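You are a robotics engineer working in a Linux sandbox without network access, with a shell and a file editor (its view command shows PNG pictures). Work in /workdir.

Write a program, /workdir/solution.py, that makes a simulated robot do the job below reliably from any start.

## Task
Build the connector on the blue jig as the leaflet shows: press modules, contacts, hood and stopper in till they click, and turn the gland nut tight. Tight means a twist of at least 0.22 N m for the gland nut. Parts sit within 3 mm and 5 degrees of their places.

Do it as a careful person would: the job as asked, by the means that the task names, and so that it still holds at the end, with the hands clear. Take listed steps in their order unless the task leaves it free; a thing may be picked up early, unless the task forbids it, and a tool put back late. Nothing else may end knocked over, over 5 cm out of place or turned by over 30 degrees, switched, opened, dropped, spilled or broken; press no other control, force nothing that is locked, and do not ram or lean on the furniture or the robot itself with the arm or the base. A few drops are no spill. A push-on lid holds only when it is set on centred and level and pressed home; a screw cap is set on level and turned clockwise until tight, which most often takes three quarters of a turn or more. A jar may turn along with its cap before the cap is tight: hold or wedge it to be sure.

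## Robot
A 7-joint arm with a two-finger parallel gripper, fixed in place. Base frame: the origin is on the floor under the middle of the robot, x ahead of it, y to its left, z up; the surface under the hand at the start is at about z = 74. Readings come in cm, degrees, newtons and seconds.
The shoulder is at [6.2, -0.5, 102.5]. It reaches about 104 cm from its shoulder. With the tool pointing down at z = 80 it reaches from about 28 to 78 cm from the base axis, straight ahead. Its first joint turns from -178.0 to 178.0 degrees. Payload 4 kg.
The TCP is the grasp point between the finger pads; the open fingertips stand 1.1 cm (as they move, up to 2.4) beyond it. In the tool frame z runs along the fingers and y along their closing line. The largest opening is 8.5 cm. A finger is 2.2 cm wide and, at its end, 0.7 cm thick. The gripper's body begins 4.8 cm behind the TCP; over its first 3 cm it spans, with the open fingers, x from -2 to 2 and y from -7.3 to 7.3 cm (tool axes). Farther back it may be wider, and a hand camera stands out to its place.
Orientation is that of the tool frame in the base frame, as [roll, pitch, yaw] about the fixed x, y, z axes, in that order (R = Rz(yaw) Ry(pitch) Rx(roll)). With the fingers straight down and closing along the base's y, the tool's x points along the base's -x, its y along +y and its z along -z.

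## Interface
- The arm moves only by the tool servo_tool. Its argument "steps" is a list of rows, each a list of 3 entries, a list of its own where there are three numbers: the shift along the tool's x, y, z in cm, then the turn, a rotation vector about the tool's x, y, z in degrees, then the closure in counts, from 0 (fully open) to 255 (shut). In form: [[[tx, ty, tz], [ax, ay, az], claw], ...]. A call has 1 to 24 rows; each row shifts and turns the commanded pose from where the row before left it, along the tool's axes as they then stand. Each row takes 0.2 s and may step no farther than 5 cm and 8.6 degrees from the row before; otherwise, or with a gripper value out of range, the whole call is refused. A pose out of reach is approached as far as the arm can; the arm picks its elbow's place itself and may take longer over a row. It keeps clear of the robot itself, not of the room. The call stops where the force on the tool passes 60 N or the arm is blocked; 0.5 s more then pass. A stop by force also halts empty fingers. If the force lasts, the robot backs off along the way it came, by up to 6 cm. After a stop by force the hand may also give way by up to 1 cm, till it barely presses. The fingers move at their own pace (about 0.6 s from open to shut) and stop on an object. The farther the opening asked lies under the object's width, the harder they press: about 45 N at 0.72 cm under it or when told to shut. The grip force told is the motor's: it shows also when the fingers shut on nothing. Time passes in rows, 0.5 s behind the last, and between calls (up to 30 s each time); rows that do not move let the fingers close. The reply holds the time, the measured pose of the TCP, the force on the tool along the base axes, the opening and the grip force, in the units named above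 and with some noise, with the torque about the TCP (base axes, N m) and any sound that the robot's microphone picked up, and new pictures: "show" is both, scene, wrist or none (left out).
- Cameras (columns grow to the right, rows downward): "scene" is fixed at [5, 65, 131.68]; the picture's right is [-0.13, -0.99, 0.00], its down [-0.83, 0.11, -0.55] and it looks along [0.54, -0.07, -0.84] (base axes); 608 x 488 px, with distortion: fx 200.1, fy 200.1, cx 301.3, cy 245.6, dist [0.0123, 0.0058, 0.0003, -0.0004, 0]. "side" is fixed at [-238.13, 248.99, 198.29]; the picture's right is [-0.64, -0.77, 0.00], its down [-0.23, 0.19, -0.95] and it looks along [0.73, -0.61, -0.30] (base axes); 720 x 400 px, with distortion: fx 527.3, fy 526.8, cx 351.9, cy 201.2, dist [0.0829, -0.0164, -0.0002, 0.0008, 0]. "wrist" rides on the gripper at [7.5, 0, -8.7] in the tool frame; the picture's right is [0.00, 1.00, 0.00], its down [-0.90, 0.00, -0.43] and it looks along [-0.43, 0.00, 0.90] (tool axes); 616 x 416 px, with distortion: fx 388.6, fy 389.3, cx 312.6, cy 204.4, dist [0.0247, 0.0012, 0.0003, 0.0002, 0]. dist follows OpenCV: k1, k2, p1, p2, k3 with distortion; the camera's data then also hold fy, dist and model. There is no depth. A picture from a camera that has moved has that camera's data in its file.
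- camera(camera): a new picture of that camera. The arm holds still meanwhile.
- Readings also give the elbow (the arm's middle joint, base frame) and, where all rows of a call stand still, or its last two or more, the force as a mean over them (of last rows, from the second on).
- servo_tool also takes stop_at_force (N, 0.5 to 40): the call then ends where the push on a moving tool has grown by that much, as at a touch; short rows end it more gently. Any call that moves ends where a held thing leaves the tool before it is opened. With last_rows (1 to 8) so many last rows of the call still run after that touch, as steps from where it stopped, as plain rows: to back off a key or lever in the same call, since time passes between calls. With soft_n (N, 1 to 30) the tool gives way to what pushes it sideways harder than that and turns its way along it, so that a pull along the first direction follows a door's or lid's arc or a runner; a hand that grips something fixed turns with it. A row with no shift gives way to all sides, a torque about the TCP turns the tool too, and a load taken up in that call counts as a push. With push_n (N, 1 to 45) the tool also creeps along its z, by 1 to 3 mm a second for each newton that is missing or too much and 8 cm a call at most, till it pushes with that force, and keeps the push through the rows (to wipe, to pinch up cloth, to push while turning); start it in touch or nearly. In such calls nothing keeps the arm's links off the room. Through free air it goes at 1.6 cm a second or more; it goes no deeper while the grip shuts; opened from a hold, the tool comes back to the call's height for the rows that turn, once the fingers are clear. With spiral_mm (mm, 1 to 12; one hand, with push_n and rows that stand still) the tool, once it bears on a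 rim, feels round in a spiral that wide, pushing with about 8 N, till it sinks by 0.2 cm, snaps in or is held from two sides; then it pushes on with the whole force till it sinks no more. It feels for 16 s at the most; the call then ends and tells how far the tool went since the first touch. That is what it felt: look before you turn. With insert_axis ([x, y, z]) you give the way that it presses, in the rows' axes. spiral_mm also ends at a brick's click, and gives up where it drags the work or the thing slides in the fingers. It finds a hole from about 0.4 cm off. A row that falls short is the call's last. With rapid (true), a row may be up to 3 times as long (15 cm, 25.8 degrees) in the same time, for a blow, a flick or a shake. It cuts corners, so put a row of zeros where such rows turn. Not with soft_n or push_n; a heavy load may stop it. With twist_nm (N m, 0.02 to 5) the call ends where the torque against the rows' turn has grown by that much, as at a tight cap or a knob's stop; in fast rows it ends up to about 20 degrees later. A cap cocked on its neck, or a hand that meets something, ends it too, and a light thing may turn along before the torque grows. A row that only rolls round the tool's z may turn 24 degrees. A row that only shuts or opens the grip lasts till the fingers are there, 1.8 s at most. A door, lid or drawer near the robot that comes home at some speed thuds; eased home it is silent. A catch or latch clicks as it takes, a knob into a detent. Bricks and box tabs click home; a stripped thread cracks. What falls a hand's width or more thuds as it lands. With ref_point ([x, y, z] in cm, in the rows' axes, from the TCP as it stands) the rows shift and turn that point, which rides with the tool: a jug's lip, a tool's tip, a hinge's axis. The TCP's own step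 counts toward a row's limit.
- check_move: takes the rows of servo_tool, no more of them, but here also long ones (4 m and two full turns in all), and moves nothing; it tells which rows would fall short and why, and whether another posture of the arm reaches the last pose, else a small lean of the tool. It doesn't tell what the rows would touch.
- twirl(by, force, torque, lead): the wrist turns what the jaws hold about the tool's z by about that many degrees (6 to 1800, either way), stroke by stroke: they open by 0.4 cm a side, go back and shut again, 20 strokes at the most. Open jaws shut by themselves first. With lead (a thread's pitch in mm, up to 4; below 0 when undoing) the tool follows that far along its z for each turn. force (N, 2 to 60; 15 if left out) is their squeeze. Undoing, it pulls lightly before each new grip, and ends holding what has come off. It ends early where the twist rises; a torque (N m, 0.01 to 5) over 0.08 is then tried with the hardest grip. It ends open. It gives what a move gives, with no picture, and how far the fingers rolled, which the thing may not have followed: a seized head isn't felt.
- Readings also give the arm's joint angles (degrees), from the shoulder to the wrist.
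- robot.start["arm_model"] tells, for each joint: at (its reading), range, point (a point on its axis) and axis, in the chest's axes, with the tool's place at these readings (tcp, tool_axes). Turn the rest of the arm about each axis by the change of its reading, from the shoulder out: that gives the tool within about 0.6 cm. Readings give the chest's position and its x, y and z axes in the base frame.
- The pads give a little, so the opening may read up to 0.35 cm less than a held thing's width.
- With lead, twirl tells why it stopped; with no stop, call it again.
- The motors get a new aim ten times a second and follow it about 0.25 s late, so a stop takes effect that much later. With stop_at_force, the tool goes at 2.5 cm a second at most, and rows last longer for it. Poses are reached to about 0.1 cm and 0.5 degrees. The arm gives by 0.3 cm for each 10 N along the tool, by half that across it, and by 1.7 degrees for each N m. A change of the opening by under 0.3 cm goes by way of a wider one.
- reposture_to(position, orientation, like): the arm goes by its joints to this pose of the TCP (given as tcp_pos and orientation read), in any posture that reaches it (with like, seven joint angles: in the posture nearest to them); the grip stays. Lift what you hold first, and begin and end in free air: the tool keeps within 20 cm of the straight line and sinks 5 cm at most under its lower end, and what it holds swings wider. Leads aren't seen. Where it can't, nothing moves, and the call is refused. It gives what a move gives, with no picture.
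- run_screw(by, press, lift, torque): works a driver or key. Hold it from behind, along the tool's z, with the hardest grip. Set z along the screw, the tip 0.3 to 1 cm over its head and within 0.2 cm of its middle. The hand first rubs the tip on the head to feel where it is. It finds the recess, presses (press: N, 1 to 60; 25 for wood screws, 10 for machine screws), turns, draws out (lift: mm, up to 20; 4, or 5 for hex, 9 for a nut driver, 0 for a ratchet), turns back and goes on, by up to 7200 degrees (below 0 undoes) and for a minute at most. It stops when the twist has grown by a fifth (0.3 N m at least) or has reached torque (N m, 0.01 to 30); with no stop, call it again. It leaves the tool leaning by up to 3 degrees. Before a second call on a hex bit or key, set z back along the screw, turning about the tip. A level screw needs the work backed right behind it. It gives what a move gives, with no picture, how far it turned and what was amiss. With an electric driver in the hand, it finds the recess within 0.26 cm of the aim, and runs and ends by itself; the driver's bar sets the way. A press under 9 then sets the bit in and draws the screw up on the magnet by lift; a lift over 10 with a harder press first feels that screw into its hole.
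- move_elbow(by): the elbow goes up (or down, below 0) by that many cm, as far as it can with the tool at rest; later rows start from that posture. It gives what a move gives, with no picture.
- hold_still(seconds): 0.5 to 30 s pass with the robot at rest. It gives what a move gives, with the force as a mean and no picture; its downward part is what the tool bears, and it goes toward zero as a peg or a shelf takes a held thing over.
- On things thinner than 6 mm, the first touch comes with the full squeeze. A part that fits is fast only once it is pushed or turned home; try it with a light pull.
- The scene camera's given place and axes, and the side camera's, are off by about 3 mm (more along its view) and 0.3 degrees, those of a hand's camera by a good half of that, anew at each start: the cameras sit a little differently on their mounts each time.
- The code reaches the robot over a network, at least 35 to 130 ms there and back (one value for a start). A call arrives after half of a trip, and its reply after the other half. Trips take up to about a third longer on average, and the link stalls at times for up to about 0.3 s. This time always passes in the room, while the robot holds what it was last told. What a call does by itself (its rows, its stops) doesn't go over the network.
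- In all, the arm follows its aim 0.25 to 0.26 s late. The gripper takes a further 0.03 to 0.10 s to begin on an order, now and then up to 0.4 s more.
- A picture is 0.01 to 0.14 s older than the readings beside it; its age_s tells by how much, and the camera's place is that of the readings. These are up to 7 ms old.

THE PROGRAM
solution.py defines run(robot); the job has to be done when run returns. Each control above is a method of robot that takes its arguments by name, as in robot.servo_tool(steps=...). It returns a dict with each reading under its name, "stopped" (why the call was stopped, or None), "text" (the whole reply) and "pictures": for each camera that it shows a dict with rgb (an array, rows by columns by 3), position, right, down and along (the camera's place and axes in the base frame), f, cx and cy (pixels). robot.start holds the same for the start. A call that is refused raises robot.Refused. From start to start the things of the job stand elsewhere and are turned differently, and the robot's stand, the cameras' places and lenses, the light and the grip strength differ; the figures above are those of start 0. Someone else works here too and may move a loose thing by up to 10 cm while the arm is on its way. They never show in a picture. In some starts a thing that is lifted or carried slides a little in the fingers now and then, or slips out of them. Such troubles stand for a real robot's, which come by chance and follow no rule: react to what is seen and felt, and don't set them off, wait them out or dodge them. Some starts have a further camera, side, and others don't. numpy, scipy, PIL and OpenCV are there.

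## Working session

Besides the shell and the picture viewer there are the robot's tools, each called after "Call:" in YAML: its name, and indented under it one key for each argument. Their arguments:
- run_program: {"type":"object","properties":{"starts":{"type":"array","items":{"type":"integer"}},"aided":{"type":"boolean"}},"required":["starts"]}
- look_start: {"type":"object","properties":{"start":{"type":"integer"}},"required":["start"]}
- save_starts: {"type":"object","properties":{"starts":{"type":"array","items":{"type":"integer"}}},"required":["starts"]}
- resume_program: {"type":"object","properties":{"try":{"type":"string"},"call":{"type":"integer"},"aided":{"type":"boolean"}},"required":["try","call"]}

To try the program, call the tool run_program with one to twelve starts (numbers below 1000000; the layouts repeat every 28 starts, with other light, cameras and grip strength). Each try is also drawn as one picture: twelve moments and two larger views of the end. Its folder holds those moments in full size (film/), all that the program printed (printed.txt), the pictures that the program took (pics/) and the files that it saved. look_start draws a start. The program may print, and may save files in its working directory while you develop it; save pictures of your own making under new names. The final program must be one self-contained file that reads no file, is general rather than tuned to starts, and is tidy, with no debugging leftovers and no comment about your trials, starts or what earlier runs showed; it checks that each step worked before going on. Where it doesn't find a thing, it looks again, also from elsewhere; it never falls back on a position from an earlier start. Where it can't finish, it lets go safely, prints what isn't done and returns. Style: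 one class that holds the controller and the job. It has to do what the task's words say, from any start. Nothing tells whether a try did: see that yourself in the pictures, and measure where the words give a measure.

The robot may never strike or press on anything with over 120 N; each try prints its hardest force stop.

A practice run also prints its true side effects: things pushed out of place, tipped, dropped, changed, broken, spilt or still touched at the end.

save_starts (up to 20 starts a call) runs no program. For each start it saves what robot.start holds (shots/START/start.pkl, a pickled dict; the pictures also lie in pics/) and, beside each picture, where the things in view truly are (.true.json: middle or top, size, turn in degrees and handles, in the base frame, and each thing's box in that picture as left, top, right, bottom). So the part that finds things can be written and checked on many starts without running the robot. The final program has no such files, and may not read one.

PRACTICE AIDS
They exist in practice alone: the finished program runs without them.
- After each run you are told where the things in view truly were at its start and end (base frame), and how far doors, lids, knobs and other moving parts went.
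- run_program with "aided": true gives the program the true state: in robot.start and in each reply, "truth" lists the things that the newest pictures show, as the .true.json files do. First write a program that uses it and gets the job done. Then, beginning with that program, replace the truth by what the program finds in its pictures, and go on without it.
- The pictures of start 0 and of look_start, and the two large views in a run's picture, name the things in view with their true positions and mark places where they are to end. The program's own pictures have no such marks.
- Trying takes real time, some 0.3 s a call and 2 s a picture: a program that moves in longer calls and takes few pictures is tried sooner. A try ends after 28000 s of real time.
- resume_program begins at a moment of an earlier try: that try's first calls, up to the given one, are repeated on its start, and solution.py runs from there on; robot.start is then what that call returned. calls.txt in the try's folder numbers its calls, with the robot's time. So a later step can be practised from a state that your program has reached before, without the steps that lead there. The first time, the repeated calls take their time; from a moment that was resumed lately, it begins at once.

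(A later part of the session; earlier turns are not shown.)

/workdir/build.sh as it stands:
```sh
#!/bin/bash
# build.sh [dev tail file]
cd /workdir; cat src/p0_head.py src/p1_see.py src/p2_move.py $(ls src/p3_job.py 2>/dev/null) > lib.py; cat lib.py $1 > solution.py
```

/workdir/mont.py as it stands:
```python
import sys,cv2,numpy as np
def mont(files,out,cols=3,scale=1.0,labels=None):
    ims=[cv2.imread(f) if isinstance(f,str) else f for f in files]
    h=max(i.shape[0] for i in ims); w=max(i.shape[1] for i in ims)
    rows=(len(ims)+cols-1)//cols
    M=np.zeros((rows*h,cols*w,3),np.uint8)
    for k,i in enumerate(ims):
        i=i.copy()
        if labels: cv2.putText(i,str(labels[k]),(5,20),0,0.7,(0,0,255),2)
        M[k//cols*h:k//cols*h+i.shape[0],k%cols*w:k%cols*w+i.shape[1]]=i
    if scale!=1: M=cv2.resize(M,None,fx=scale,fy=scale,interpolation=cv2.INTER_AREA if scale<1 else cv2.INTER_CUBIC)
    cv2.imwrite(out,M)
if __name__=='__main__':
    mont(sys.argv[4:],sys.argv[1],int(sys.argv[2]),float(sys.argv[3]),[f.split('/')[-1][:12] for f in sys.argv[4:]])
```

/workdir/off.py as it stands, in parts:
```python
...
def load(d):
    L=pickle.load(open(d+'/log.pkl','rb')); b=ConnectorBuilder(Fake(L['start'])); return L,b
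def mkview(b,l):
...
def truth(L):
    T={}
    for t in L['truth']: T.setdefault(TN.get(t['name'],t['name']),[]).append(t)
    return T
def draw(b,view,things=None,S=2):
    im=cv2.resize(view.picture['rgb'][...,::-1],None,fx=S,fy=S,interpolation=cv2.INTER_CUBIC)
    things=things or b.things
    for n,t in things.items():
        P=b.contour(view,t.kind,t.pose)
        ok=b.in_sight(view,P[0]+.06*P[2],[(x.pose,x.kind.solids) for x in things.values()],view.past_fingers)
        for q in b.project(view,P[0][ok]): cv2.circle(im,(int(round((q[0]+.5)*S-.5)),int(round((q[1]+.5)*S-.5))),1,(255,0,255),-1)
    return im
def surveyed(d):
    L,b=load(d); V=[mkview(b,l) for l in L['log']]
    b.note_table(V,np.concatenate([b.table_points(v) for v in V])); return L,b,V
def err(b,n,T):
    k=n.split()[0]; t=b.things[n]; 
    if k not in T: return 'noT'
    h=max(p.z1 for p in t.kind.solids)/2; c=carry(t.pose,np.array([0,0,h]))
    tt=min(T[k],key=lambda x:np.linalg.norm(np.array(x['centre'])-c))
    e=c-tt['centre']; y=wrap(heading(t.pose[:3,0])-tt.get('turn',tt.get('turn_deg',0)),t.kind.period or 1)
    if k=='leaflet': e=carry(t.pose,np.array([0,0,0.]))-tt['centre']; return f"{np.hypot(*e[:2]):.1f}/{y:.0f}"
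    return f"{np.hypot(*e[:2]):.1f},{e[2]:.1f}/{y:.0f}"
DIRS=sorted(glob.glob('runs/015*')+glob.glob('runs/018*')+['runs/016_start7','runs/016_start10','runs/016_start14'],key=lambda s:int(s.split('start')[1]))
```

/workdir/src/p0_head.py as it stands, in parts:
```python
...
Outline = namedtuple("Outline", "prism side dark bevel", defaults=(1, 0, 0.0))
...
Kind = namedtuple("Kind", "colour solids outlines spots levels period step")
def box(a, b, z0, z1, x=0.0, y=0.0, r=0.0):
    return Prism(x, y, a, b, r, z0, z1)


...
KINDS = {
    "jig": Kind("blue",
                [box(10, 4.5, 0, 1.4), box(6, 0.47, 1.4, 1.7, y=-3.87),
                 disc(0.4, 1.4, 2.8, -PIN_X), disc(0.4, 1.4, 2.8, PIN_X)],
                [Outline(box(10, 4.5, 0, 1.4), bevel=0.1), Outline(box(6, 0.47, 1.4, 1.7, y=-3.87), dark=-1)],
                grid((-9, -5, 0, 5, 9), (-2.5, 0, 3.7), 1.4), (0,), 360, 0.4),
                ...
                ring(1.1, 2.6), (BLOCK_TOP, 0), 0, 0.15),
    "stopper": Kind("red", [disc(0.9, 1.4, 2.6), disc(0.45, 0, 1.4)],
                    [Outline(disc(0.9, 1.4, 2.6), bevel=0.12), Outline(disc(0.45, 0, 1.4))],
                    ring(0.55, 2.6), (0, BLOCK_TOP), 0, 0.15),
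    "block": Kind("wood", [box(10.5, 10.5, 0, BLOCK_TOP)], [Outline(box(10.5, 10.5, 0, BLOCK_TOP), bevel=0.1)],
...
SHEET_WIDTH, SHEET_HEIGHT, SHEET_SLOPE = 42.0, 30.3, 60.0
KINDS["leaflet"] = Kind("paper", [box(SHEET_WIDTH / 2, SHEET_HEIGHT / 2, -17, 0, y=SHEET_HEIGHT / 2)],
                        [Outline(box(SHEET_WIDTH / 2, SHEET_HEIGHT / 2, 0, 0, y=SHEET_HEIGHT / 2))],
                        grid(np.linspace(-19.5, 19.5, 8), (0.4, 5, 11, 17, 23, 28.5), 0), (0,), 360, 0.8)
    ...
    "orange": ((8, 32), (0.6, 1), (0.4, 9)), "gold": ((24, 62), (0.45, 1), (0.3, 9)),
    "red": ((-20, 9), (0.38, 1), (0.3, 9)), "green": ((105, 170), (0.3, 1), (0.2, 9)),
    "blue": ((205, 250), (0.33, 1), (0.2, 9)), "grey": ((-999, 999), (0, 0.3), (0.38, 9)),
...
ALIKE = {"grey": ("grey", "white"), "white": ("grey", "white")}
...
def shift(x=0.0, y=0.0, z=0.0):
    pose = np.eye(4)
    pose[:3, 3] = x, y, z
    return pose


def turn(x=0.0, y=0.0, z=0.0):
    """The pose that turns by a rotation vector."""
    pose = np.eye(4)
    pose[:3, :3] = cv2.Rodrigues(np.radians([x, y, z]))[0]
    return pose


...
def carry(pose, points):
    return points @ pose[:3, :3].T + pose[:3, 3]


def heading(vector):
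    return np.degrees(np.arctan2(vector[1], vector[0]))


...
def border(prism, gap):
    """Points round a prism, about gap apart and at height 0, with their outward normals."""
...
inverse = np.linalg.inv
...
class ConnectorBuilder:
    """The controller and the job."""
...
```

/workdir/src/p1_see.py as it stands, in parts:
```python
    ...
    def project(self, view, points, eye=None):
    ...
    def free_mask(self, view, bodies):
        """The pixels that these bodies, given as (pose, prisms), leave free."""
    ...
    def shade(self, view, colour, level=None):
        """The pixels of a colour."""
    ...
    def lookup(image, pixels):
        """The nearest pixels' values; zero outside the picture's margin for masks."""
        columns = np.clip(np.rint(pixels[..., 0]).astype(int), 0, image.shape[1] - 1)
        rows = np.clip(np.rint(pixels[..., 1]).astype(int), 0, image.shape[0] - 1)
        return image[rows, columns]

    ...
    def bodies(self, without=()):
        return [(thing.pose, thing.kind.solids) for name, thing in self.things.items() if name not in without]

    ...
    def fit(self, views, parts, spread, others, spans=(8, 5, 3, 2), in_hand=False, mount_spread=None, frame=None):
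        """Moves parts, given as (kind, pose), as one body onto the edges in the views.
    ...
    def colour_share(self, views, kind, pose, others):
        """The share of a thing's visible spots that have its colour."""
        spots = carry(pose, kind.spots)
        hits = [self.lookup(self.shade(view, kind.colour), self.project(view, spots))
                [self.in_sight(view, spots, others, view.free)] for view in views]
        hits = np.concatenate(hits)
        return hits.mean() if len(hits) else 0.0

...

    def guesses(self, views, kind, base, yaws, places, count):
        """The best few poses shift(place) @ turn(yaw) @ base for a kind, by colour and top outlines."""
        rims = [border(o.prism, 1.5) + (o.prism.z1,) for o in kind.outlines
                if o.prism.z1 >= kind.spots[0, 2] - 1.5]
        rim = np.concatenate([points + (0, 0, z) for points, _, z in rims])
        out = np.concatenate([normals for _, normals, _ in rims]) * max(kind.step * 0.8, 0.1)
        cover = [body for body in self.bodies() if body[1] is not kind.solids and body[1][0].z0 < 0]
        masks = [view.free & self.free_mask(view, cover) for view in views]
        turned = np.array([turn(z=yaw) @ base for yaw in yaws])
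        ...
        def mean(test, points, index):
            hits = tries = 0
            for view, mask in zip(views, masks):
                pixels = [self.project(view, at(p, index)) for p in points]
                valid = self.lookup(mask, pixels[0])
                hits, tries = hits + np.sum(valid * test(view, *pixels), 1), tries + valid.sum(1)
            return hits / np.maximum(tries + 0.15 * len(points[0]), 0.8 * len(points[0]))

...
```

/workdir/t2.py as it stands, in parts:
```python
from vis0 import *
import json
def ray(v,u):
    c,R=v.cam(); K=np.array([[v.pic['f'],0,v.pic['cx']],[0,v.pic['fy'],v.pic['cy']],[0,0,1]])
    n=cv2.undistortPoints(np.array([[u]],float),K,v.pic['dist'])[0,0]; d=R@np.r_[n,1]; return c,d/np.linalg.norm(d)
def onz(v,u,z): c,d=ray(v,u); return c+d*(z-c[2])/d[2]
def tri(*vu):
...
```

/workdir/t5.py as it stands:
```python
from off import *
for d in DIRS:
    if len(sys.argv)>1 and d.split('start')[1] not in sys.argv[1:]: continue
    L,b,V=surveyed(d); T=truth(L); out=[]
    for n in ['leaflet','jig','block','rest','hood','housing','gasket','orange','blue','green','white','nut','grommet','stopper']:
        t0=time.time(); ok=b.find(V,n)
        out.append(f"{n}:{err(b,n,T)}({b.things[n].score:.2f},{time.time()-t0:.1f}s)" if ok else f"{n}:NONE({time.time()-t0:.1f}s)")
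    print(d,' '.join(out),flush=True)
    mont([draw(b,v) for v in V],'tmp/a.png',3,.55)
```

View /workdir/tmp/a.png

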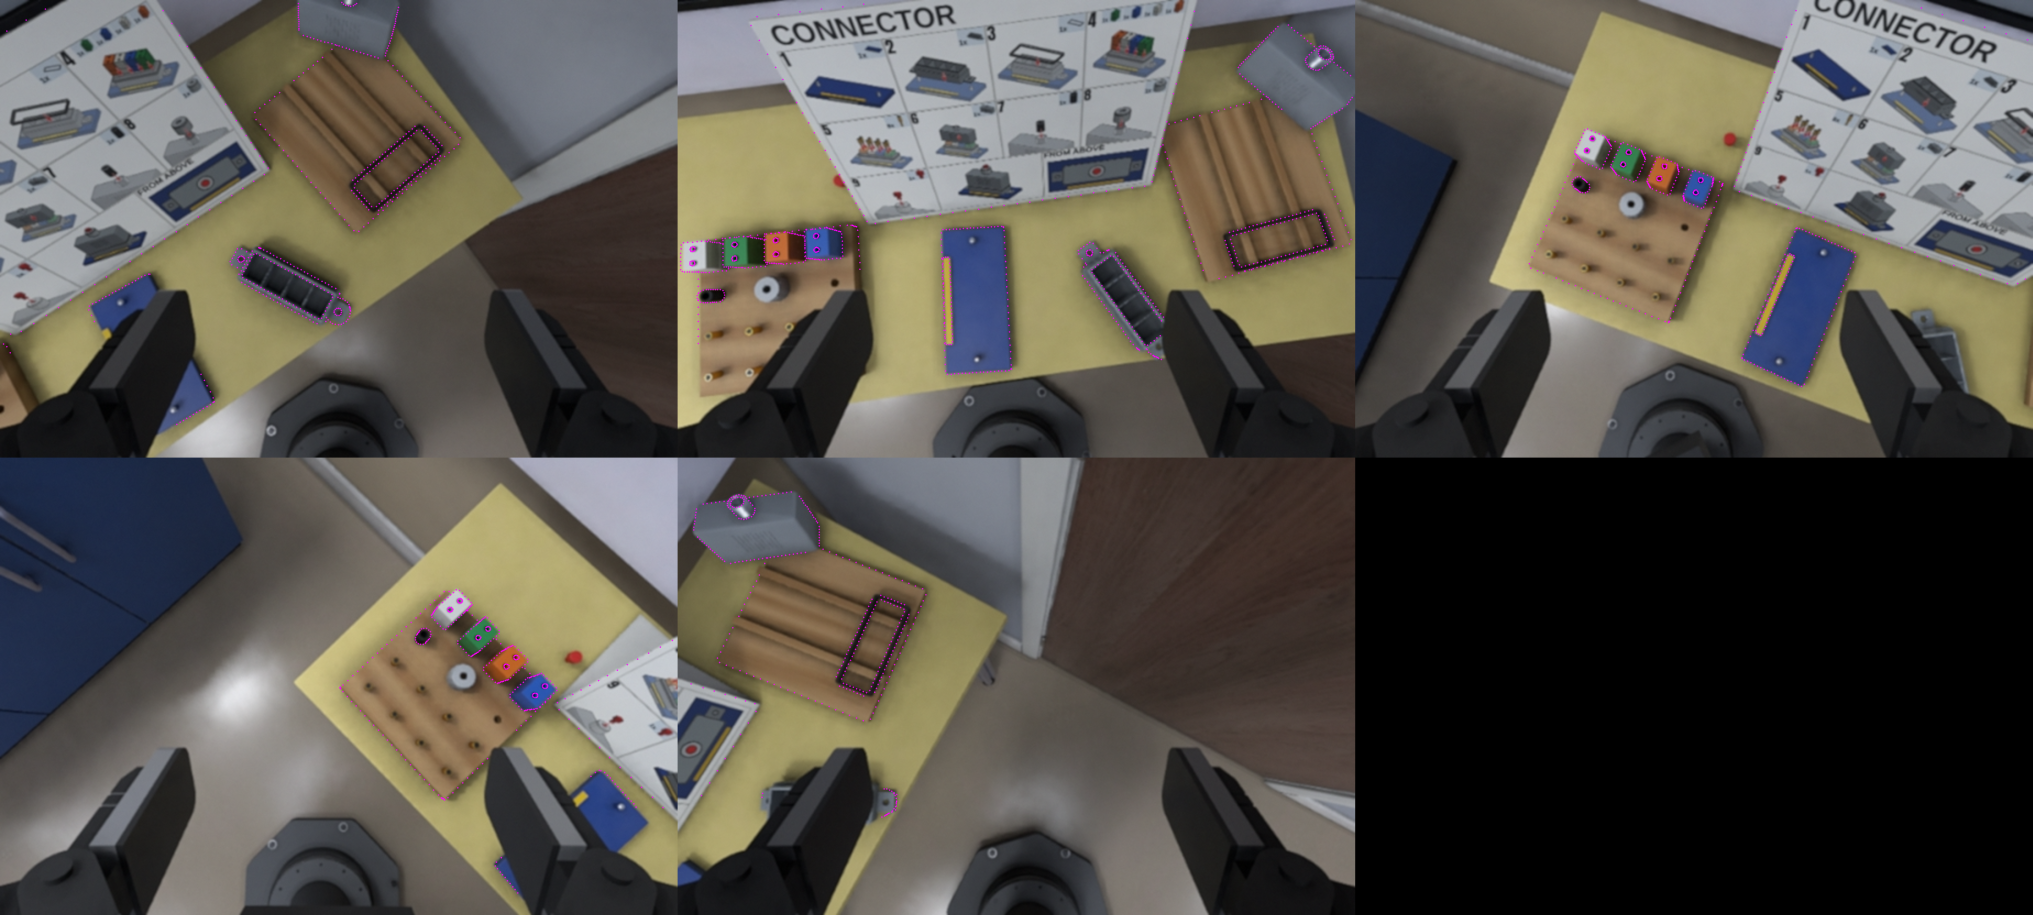

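```bash
cd /workdir; python - <<'E'
s=open('src/p1_see.py').read()
i=s.index("    def guesses(self")
s=s[:i]+'''    def flattened(self, views, masks, kind, points):
        """Maps over a level grid of points: in how many views each is in sight, has the kind's colour,
        and lies on an edge, the last for four directions."""
        maps = np.zeros((6, *points.shape[:2]), np.float32)
        for view, mask in zip(views, masks):
            pixels = self.project(view, points).astype(np.float32)
            seen = cv2.remap(np.uint8(mask), pixels, None, cv2.INTER_NEAREST)
            if seen.any():
                flat = cv2.remap(view.image, pixels, None, cv2.INTER_LINEAR) / np.float32(0.25 * view.level)
                maps[0] += seen
                maps[1] += seen * cv2.remap(np.uint8(self.shade(view, kind.colour)), pixels, None, cv2.INTER_NEAREST)
                for k, way in enumerate(np.array([(1, 0), (1, 1), (0, 1), (-1, 1)])):
                    change = np.roll(flat, way, (0, 1)) - np.roll(flat, -way, (0, 1))
                    maps[2 + k] += seen * np.minimum(np.sqrt(np.einsum("ijk,ijk->ij", change, change)), 1)
        return maps

    def guesses(self, views, masks, kind, turns, low, high, count):
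        """The best few poses for a kind, by its colour and top outlines, between two corners on the table."""
        rims = [(*border(o.prism, 1.5), o.prism.z1) for o in kind.outlines if o.prism.z1 >= kind.spots[0, 2] - 1.5]
        rim = np.concatenate([points + (0, 0, z) for points, _, z in rims])
        normals = np.concatenate([normals for _, normals, _ in rims])
        margin = int(np.linalg.norm(np.r_[rim, kind.spots][:, :2], axis=1).max() / kind.step) + 2
        rows, columns = np.maximum((high - low)[:2] // kind.step, 1).astype(int)
        cells = np.mgrid[-margin:rows + margin, -margin:columns + margin, 0:1][..., 0].transpose(1, 2, 0)
        layers = {}

        def share(points, channels):
            hits, tries = np.zeros((2, rows, columns), np.float32)
            for (i, j), z, channel in zip(np.rint(points[:, :2] / kind.step).astype(int) + margin,
                                          points[:, 2].round(1), channels):
                if z not in layers:
                    layers[z] = self.flattened(views, masks, kind, carry(self.table, low + cells * kind.step + (0, 0, z)))
                tries += layers[z][0, i:i + rows, j:j + columns]
                hits += layers[z][channel, i:i + rows, j:j + columns]
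            return hits / np.maximum(tries + 0.15 * len(points), 0.8 * len(points))

        score, which = np.zeros((rows, columns), np.float32), np.zeros((rows, columns), int)
        for index, pose in enumerate(turns):
            ways = np.rint(heading(pose[:3, :3] @ normals.T) / 45).astype(int) % 4
            new = share(carry(pose, kind.spots), [1] * len(kind.spots)) * share(carry(pose, rim), 2 + ways)
            which[new > score] = index
            score = np.maximum(score, new)
        best = []
        while len(best) < count and score.max() > 0.08:
            i, j = np.unravel_index(score.argmax(), score.shape)
            best.append((score[i, j], self.table @ shift(*low + np.array([i, j, 0]) * kind.step) @ turns[which[i, j]]))
            score[max(i - 5, 0):i + 6, max(j - 5, 0):j + 6] = 0
        return best

    def find(self, views, name, around=None, radius=120.0):
        """Seeks a thing in views, all over the table or round a point, and notes it down if it is there."""
        kind = KINDS[name.split()[0]]
        middle = np.zeros(2) if around is None else carry(inverse(self.table), around)[:2]
        low = np.maximum(middle - radius, -self.table_size / 2)
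        high = np.minimum(middle + radius, self.table_size / 2)
        size = np.linalg.norm(kind.spots[:, :2], axis=1).max()
        turns = [turn(z=yaw) for yaw in np.arange(0, kind.period or 1, np.degrees(1.5 * kind.step / size))]
        if name == "leaflet":
            turns = [turn(z=yaw) @ turn(x=SHEET_SLOPE) for yaw in range(-120, -59, 2)]
        others = self.bodies([name])
        rivals = [(thing.pose, thing.kind.solids) for other, thing in self.things.items() if other != name
                  and (other == "leaflet" or thing.kind.colour in ALIKE.get(kind.colour, (kind.colour,)))]
        masks = [view.free & self.free_mask(view, rivals) for view in views]
        guesses = [guess for level in kind.levels for guess in
                   self.guesses(views, masks, kind, turns, np.r_[low, level], np.r_[high, level], 3)]
        guesses.sort(key=lambda guess: -guess[0])
        best, best_score = None, 0.0
        for rough, pose in guesses[:4]:
            if rough < 0.6 * guesses[0][0] and best_score > 0.5:
                break
            near = [view for view in views if self.lookup(view.free, self.project(view, carry(pose, kind.spots))).mean() > 0.3]
            pose, match = self.refine(near, name, pose, others)
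            score = match * self.colour_share(near, kind, pose, others) if near else 0
            if score * rough ** 0.5 > best_score * (best[1] ** 0.5 if best else 1):
                best, best_score = (pose, rough), score
        if best_score < 0.4:
            return False
        self.things[name] = SimpleNamespace(kind=kind, pose=best[0], score=best_score, rough=best[1])
        return True

    def refine(self, views, name, pose, others):
        """Fits a thing that stands level; housing and hood may also lean on something."""
        kind = KINDS[name.split()[0]]
        level = shift(*pose[:3, 3]) @ turn(z=heading(pose[:3, 0]))
        spread = (1, 1, 0.3 if name == "leaflet" else 0, 0, 0, 10 if kind.period else 0)
        result = self.fit(views, [(kind, pose)], spread, others, frame=level)
        if name in ("housing", "hood") and len(views) > 1:
            leaning = self.fit(views, [(kind, pose)], (1, 1, 1, 8, 8, 10), others, (10, 8, 6, 4, 3, 2))
            if leaning.match > result.match + 0.04:
                result = leaning
        return result.motion @ pose, result.match

'''
open('src/p1_see.py','w').write(s)
s=open('src/p0_head.py').read()
old=s[s.index('KINDS["leaflet"]'):s.index("                        [Outline(box(SHEET_WIDTH")]
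s=s.replace(old,'''KINDS["leaflet"] = Kind("paper", [box(SHEET_WIDTH / 2, 1.9, -min(1.73 * y + 1.5, 23 - 0.58 * y), 0, y=y)
                                  for y in np.linspace(1.9, SHEET_HEIGHT - 1.9, 8)],
''')
open('src/p0_head.py','w').write(s)
s=open('off.py').read()
s=s.replace("""    for t in L['truth']: T""","""    import json
    extra=[]
    for f in glob.glob(f"shots/{L['k']%28}/pics/*.true.json"):
        j=json.load(open(f)); extra+= j if isinstance(j,list) else j.get('things',[])
    for t in L['truth']+extra+L['start'].get('truth',[]): T""").replace("b=ConnectorBuilder(Fake","L['k']=int(d.split('start')[1]); b=ConnectorBuilder(Fake").replace("tt.get('turn',tt.get('turn_deg',0))","tt['yaw']")
s=s.replace("e=carry(t.pose,np.array([0,0,0.]))-tt['centre']","e=carry(t.pose,np.array([0,18.4,0.]))-tt['centre']")
open('off.py','w').write(s)
E
sed -i 's/({b.things\[n\].score:.2f},{time.time()-t0:.1f}s)/({b.things[n].rough:.2f},{b.things[n].score:.2f},{time.time()-t0:.0f}s)/' t5.py
./build.sh; head -c 400 shots/6/pics/000_wrist.true.json; timeout 500 python -m cProfile -s tottime t5.py 6 | head -30 | cut -c1-900
```

```text
{"time_s": 0.0, "things": [{"name": "connector jig", "centre": [37.3, 32.6, 75.4], "size": [20.0, 9.0, 2.8], "yaw": -140.0, "tilt": 0, "foot_top_z": [74.0, 76.8], "box": [494, -12, 632, 120]}, {"name": "connector housing", "centre": [49.9, 15.7, 75.9], "size": [18.6, 5.4, 3.8], "yaw": 73.0, "tilt": 0, "foot_top_z": [74.0, 77.8], "box": [304, 97, 466, 182]}, {"name": "housing gasket", "centre": [69runs/015_start6 leaflet:noT(0.73,0.80,2s) jig:0.1,0.0/0(0.87,0.83,1s) block:noT(0.60,0.54,1s) rest:0.1,0.0/-0(0.47,0.50,1s) hood:0.2,-0.4/0(0.60,0.85,5s) housing:0.1,-0.6/-0(0.80,0.86,5s) gasket:0.1,0.0/0(0.78,0.88,2s) orange:0.1,0.0/-1(0.89,0.73,3s) blue:0.1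,0.0/0(0.87,0.89,2s) green:0.0,0.0/-1(0.86,0.75,2s) white:0.1,0.0/-1(0.90,0.76,2s) nut:0.0,0.0/0(0.87,0.63,2s) grommet:0.1,0.0/0(0.69,0.66,1s) stopper:NONE(3.1s)
         4089057 function calls (4074341 primitive calls) in 35.364 seconds

   Ordered by: internal time

   ncalls  tottime  percall  cumtime  percall filename:lineno(function)
     1494    4.178    0.003   15.360    0.010 lib.py:464(share)
    15516    3.814    0.000    7.791    0.001 lib.py:255(project)
    41101    3.108    0.000    3.108    0.000 lib.py:133(carry)
    56381    3.064    0.000    3.064    0.000 {method 'reduce' of 'numpy.ufunc' objects}
     1500    1.691    0.001    1.691    0.001 {built-in method numpy._core._multiarray_umath.c_einsum}
     3255    1.572    0.000    1.572    0.000 {remap}
       75    1.415    0.019   10.902    0.145 lib.py:438(flattened)
     3000    1.078    0.000    1.147    0.000 numeric.py:1219(roll)
     4231    1.029    0.000    1.029    0.000 lib.py:153(distance)
    38619    0.920    0.000    1.814    0.000 _linalg.py:557(inv)
    16337    0.722    0.000    0.760    0.000 shape_base.py:380(stack)
      717    0.664    0.001   11.107    0.015 lib.py:351(edges)
    17804    0.658    0.000    0.916    0.000 _index_tricks_impl.py:344(__getitem__)
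      782    0.536    0.001    3.213    0.004 lib.py:322(contour)
    40446    0.533    0.000    0.582    0.000 _methods.py:98(_clip)
      511    0.466    0.001    0.963    0.002 lib.py:277(shade)
    64/61    0.407    0.006    0.419    0.007 {built-in method _imp.create_dynamic}
    68328    0.370    0.000    0.370    0.000 {method 'astype' of 'numpy.ndarray' objects}
    22144    0.370    0.000    0.370    0.000 {Rodrigues}
     9160    0.352    0.000    1.082    0.000 numeric.py:1556(cross)
    21443    0.342    0.000    1.280    0.000 lib.py:129(nudge)
     1620    0.340    0.000    7.049    0.004 lib.py:315(in_sight)
     1620    0.333    0.000    5.612    0.003 lib.py:301(gap)
       26    0.300    0.012   15.800    0.608 lib.py:454(guesses)
```

```bash
cd /workdir; cat > t6.py <<'E'
from off import *
d=[x for x in DIRS if x.split('start')[1]==sys.argv[1]][0]; n=sys.argv[2]
L,b,V=surveyed(d); T=truth(L)
for m in sys.argv[3:]: b.find(V,m)
og=b.guesses
def g(*a):
    r=og(*a); print([(round(float(s),2),p[:3,3].round(1).tolist()) for s,p in r]); return r
b.guesses=g
orf=b.refine
def rf(views,name,pose,others):
    p,m=orf(views,name,pose,others); print('refine',len(views),p[:3,3].round(1),round(m,2),round(b.colour_share(views,KINDS[n],p,others),2)); C.append(p); return p,m
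C=[]; b.refine=rf
print(b.find(V,n), T.get(n,[0])[0])
ims=[]
for v in V:
    q=b.project(v,C[0][:3,3]+(0,0,1.5)) if C else b.project(v,np.array(T[n][0]['centre']))
    if 0<q[0]<616 and 0<q[1]<416:
        S=8; h=int(max(25,KINDS[n].solids[0].a*10)); S=200//h
        im=draw(b,v,{n:SimpleNamespace(kind=KINDS[n],pose=C[0])} if C else None,S)
        im=cv2.copyMakeBorder(im,h*S,h*S,h*S,h*S,0); ims.append(im[int(q[1]*S):int(q[1]*S)+2*h*S,int(q[0]*S):int(q[0]*S)+2*h*S])
        m=cv2.resize(np.uint8(b.shade(v,KINDS[n].colour))*255,None,fx=S,fy=S); m=cv2.copyMakeBorder(m,h*S,h*S,h*S,h*S,0)
        ims.append(cv2.cvtColor(m[int(q[1]*S):int(q[1]*S)+2*h*S,int(q[0]*S):int(q[0]*S)+2*h*S],cv2.COLOR_GRAY2BGR))
mont(ims,'tmp/a.png',4,1)
E
python t6.py 6 stopper leaflet jig block
```

```text
[(0.36, [38.5, 58.3, 74.0]), (0.12, [39.0, 57.5, 74.0]), (0.12, [39.3, 58.9, 74.0])]
[(0.12, [38.2, 57.4, 76.7]), (0.1, [36.9, 57.8, 76.7]), (0.08, [39.2, 56.6, 76.7])]
refine 3 [38.7 58.5 74. ] 0.74 0.46
refine 3 [38.3 57.8 76.7] 0.32 0.21
refine 3 [39.7 57.7 74. ] 0.47 0.0
refine 3 [38.7 58.5 74. ] 0.74 0.46
False {'name': 'gland stopper', 'centre': [38.8, 58.5, 75.3], 'size': [1.8, 1.8, 2.6], 'yaw': -30.0, 'tilt': 0, 'foot_top_z': [74.0, 76.6]}
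```

View /workdir/tmp/a.png

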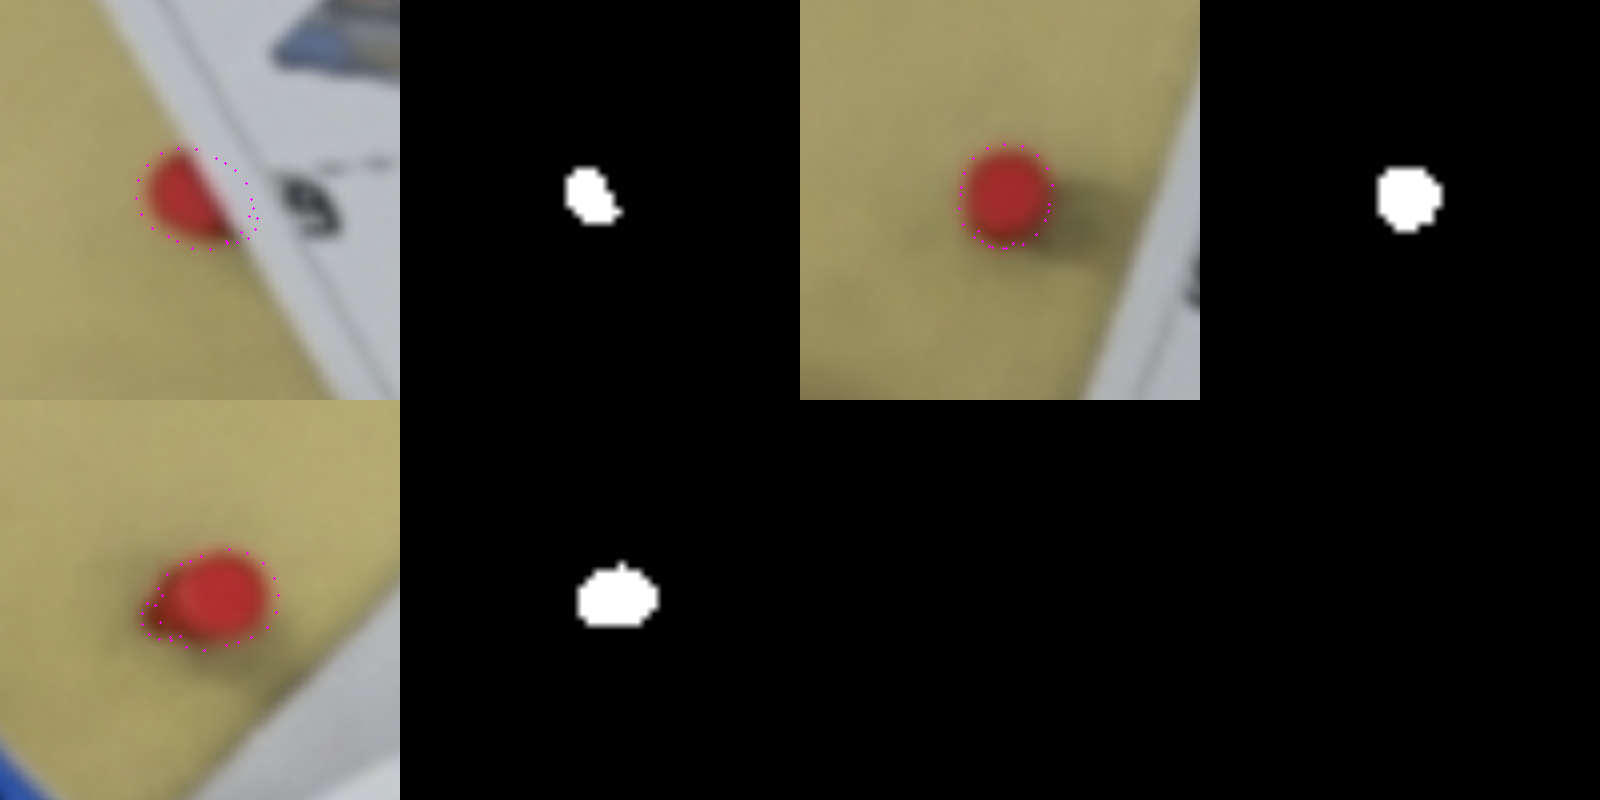

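```bash
cd /workdir; sed -i 's/ring(0.55, 2.6), (0, BLOCK_TOP), 0, 0.15)/ring(0.3, 2.6), (0, BLOCK_TOP), 0, 0.15)/; s/"red": ((-20, 9), (0.38, 1)/"red": ((-20, 12), (0.5, 1)/; s/disc(0.9, 1.4, 2.6)/disc(0.9, 1.8, 2.6)/g; s/disc(0.45, 0, 1.4)/disc(0.45, 0, 1.8)/g' src/p0_head.py; ./build.sh; export OMP_NUM_THREADS=1; (python t5.py 0 1 2 3 5 7 8 > tmp/o1.txt &  python t5.py 9 10 14 16 22 23 24 27 > tmp/o2.txt; wait); cat tmp/o1.txt tmp/o2.txt | sed 's/,[0-9]*s)/)/g; s/runs\/01._//; s/0\.\([0-9]\)/.\1/g'
```

```text
start0 leaflet:noT(.76,.50) jig:.3,.0/0(.90,.76) block:noT(.54,.55) rest:noT(.39,.42) hood:noT(.70,.73) housing:.5,.2/-0(.60,.60) gasket:.4,.0/-0(.81,.78) orange:.3,.0/1(.90,.82) blue:.3,.0/-1(.87,.80) green:.3,.0/-1(.88,.86) white:.3,.0/-0(.91,.83) nut:noT(.75,.67) grommet:.3,.0/0(.78,.95) stopper:noT(.72,.81)
start1 leaflet:.5/-0(.67,.59) jig:.1,.0/-0(.82,.87) block:noT(.54,.65) rest:NONE(1.0s) hood:.2,-.2/0(.85,.83) housing:.1,.0/-1(.72,.77) gasket:.2,.0/-0(.63,.88) orange:.3,.0/-1(.77,.93) blue:.2,.0/-1(.86,1.00) green:.3,.0/-1(.86,.83) white:.3,.0/-0(.87,.90) nut:.5,-2.7/-0(.76,1.00) grommet:.3,.0/-0(.83,1.00) stopper:.4,.0/-0(.67,.79)
start2 leaflet:.3/0(.71,.52) jig:.3,.0/0(.86,.80) block:NONE(1.1s) rest:NONE(1.0s) hood:.3,-.5/0(.76,.86) housing:.3,-.5/-0(.68,.87) gasket:.2,.0/0(.74,.79) orange:.1,.0/1(.82,.74) blue:.2,.0/-0(.81,.59) green:.2,.0/-0(.73,.55) white:.1,.0/-2(.84,.56) nut:.1,.0/0(.81,.50) grommet:1.1,-2.7/0(.73,.52) stopper:noT(.65,.55)
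start3 leaflet:noT(.76,.71) jig:.5,.0/0(.84,.69) block:noT(.55,.54) rest:noT(.46,.48) hood:noT(.73,.87) housing:.6,-.6/-0(.78,.81) gasket:.5,.0/0(.75,.89) orange:.7,.0/-0(.83,.72) blue:.6,.0/-0(.80,.62) green:.7,.0/0(.82,.76) white:.6,.0/-0(.86,.76) nut:noT(.85,.58) grommet:.6,.0/0(.70,.83) stopper:noT(.68,.91)
start5 leaflet:.6/0(.70,.69) jig:.3,.0/-0(.82,.78) block:noT(.64,.73) rest:noT(.50,.44) hood:.4,-.4/-2(.63,.65) housing:.4,.0/-0(.74,.76) gasket:.4,.0/-1(.83,.98) orange:.4,.0/-0(.85,.89) blue:.4,.0/-1(.86,.97) green:.4,.0/-0(.84,.94) white:.3,.0/-1(.87,.82) nut:.4,.0/0(.84,.73) grommet:.3,.0/0(.73,.85) stopper:noT(.66,.76)
start7 leaflet:noT(.73,.62) jig:.2,.0/-0(.89,.79) block:noT(.47,.51) rest:NONE(.6s) hood:noT(.85,.90) housing:.2,.0/-0(.79,.89) gasket:.2,.0/-0(.81,.95) orange:.3,.0/-0(.90,.85) blue:.3,.0/-0(.89,.96) green:.3,.0/0(.88,.93) white:.4,.0/0(.87,.89) nut:noT(.87,.80) grommet:.3,.0/0(.77,1.00) stopper:noT(.65,.99)
start8 leaflet:.2/-0(.73,.65) jig:.3,.0/1(.84,.71) block:69.5,-.2/4(.47,.48) rest:NONE(.5s) hood:.4,-.4/-0(.79,.74) housing:.4,.0/-1(.78,.82) gasket:.3,.0/-1(.78,.91) orange:.3,.0/-4(.86,.70) blue:.3,.0/0(.84,.69) green:.4,.0/-1(.85,.70) white:.3,.0/0(.86,.82) nut:.2,.0/0(.83,.59) grommet:.3,.0/0(.76,1.00) stopper:.4,.0/0(.57,.74)
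start9 leaflet:.2/0(.72,.73) jig:.3,.0/0(.85,.82) block:noT(.61,.59) rest:NONE(1.0s) hood:.2,.0/1(.82,.84) housing:.2,.0/0(.76,.87) gasket:.2,.0/0(.83,.95) orange:.2,.0/-3(.90,.88) blue:.2,.0/-1(.89,.92) green:.2,.0/-1(.87,.86) white:.2,.0/-0(.90,.81) nut:.2,.0/0(.86,.75) grommet:.3,.0/0(.80,.95) stopper:noT(.65,.88)
start10 leaflet:noT(.69,.73) jig:.1,.0/-0(.86,.92) block:.2,-.2/-1(.49,.43) rest:noT(.55,.47) hood:.3,-.2/-0(.82,.78) housing:.2,.0/0(.81,.81) gasket:.2,.0/0(.73,.74) orange:.2,.0/0(.90,.92) blue:.2,.0/-1(.89,.93) green:.2,.0/1(.88,.92) white:.2,.0/0(.91,.85) nut:.1,.0/0(.90,.71) grommet:.3,.0/0(.76,.95) stopper:.2,.0/0(.64,.92)
start14 leaflet:.5/0(.72,.73) jig:.1,.0/-0(.88,.75) block:noT(.59,.44) rest:noT(.58,.75) hood:.1,.0/0(.80,.87) housing:.2,.0/0(.79,.86) gasket:.1,.0/0(.74,.81) orange:.2,.0/1(.90,.82) blue:.3,.0/2(.77,.99) green:.2,.0/1(.89,.85) white:.2,.0/1(.91,.90) nut:.1,.0/0(.87,.68) grommet:.1,.0/0(.81,.89) stopper:.1,.0/0(.69,.93)
start16 leaflet:noT(.74,.61) jig:.1,.0/0(.86,.75) block:noT(.51,.48) rest:noT(.48,.54) hood:.2,.3/-0(.68,.84) housing:.1,.0/-0(.75,.80) gasket:.0,.0/-0(.75,.95) orange:.1,.0/1(.88,.89) blue:.1,.0/0(.88,.99) green:.1,.0/0(.88,.89) white:.1,.0/1(.88,.85) nut:.2,.0/0(.90,.83) grommet:.0,.0/0(.75,1.00) stopper:noT(.67,.97)
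start22 leaflet:.6/1(.72,.48) jig:.4,.0/0(.81,.83) block:noT(.59,.58) rest:.3,.0/-0(.66,.74) hood:.1,-.5/1(.78,.87) housing:.4,.0/-0(.74,.81) gasket:.4,.0/-0(.77,.95) orange:.4,.0/2(.85,.77) blue:.5,.0/-2(.86,.94) green:.5,.0/-1(.86,.92) white:.5,.0/-1(.87,.83) nut:.4,.0/-0(.85,.71) grommet:.5,.0/-0(.78,.83) stopper:noT(.59,1.00)
start23 leaflet:.2/-0(.75,.57) jig:.2,.0/-0(.83,.82) block:noT(.46,.53) rest:NONE(.6s) hood:.3,-.3/-0(.79,.88) housing:.3,-.5/0(.77,.84) gasket:.2,.0/0(.76,.90) orange:.2,.0/-0(.88,.83) blue:.2,.0/0(.88,.86) green:.2,.0/1(.87,.88) white:.2,.0/0(.90,.82) nut:.1,.0/0(.85,.78) grommet:.1,.0/0(.76,.88) stopper:noT(.67,.82)
start24 leaflet:noT(.71,.79) jig:.1,.0/0(.78,.90) block:noT(.52,.52) rest:noT(.59,.65) hood:noT(.84,.86) housing:.1,.0/0(.78,.84) gasket:.0,.0/0(.73,.96) orange:.1,.0/1(.84,.99) blue:.0,.0/-0(.86,.90) green:.1,.0/1(.88,.83) white:.1,.0/-0(.91,.88) nut:noT(.76,1.00) grommet:.1,.0/0(.79,.96) stopper:noT(.59,1.00)
start27 leaflet:.3/-0(.72,.78) jig:.2,.0/-0(.83,.94) block:noT(.55,.49) rest:NONE(.7s) hood:.1,.0/-1(.68,.78) housing:.1,.0/-0(.74,.72) gasket:.2,.0/-0(.80,.83) orange:.3,.0/-1(.88,.74) blue:.3,.0/-1(.88,.80) green:.3,.0/-0(.84,.89) white:.3,.0/1(.86,.81) nut:.2,.0/0(.87,.62) grommet:.3,.0/0(.71,.93) stopper:.2,.0/0(.67,.70)
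```

```bash
cd /workdir; cat > t7.py <<'E'
from off import *
ims=[];lab=[]
for d in DIRS:
    L,b,V=surveyed(d); b.find(V,'leaflet'); P=b.things['leaflet'].pose
    S=24
    g=np.stack(np.meshgrid(np.arange(9,21,1/S),np.arange(27,15,-1/S),[0]),-1)[:,:,0]
    best=max(V,key=lambda v:(b.lookup(v.free,b.project(v,carry(P,g[::10,::10]))).mean().round(2),-abs(b.project(v,carry(P,g[144,144]))[0]-308)))
    ims.append(cv2.remap(best.picture['rgb'][...,::-1].copy(),b.project(best,carry(P,g)).astype(np.float32),None,cv2.INTER_CUBIC)); lab.append(d.split('start')[1])
mont(ims,'tmp/a.png',6,1,lab)
E
python t7.py
```

```text
(no output)
```

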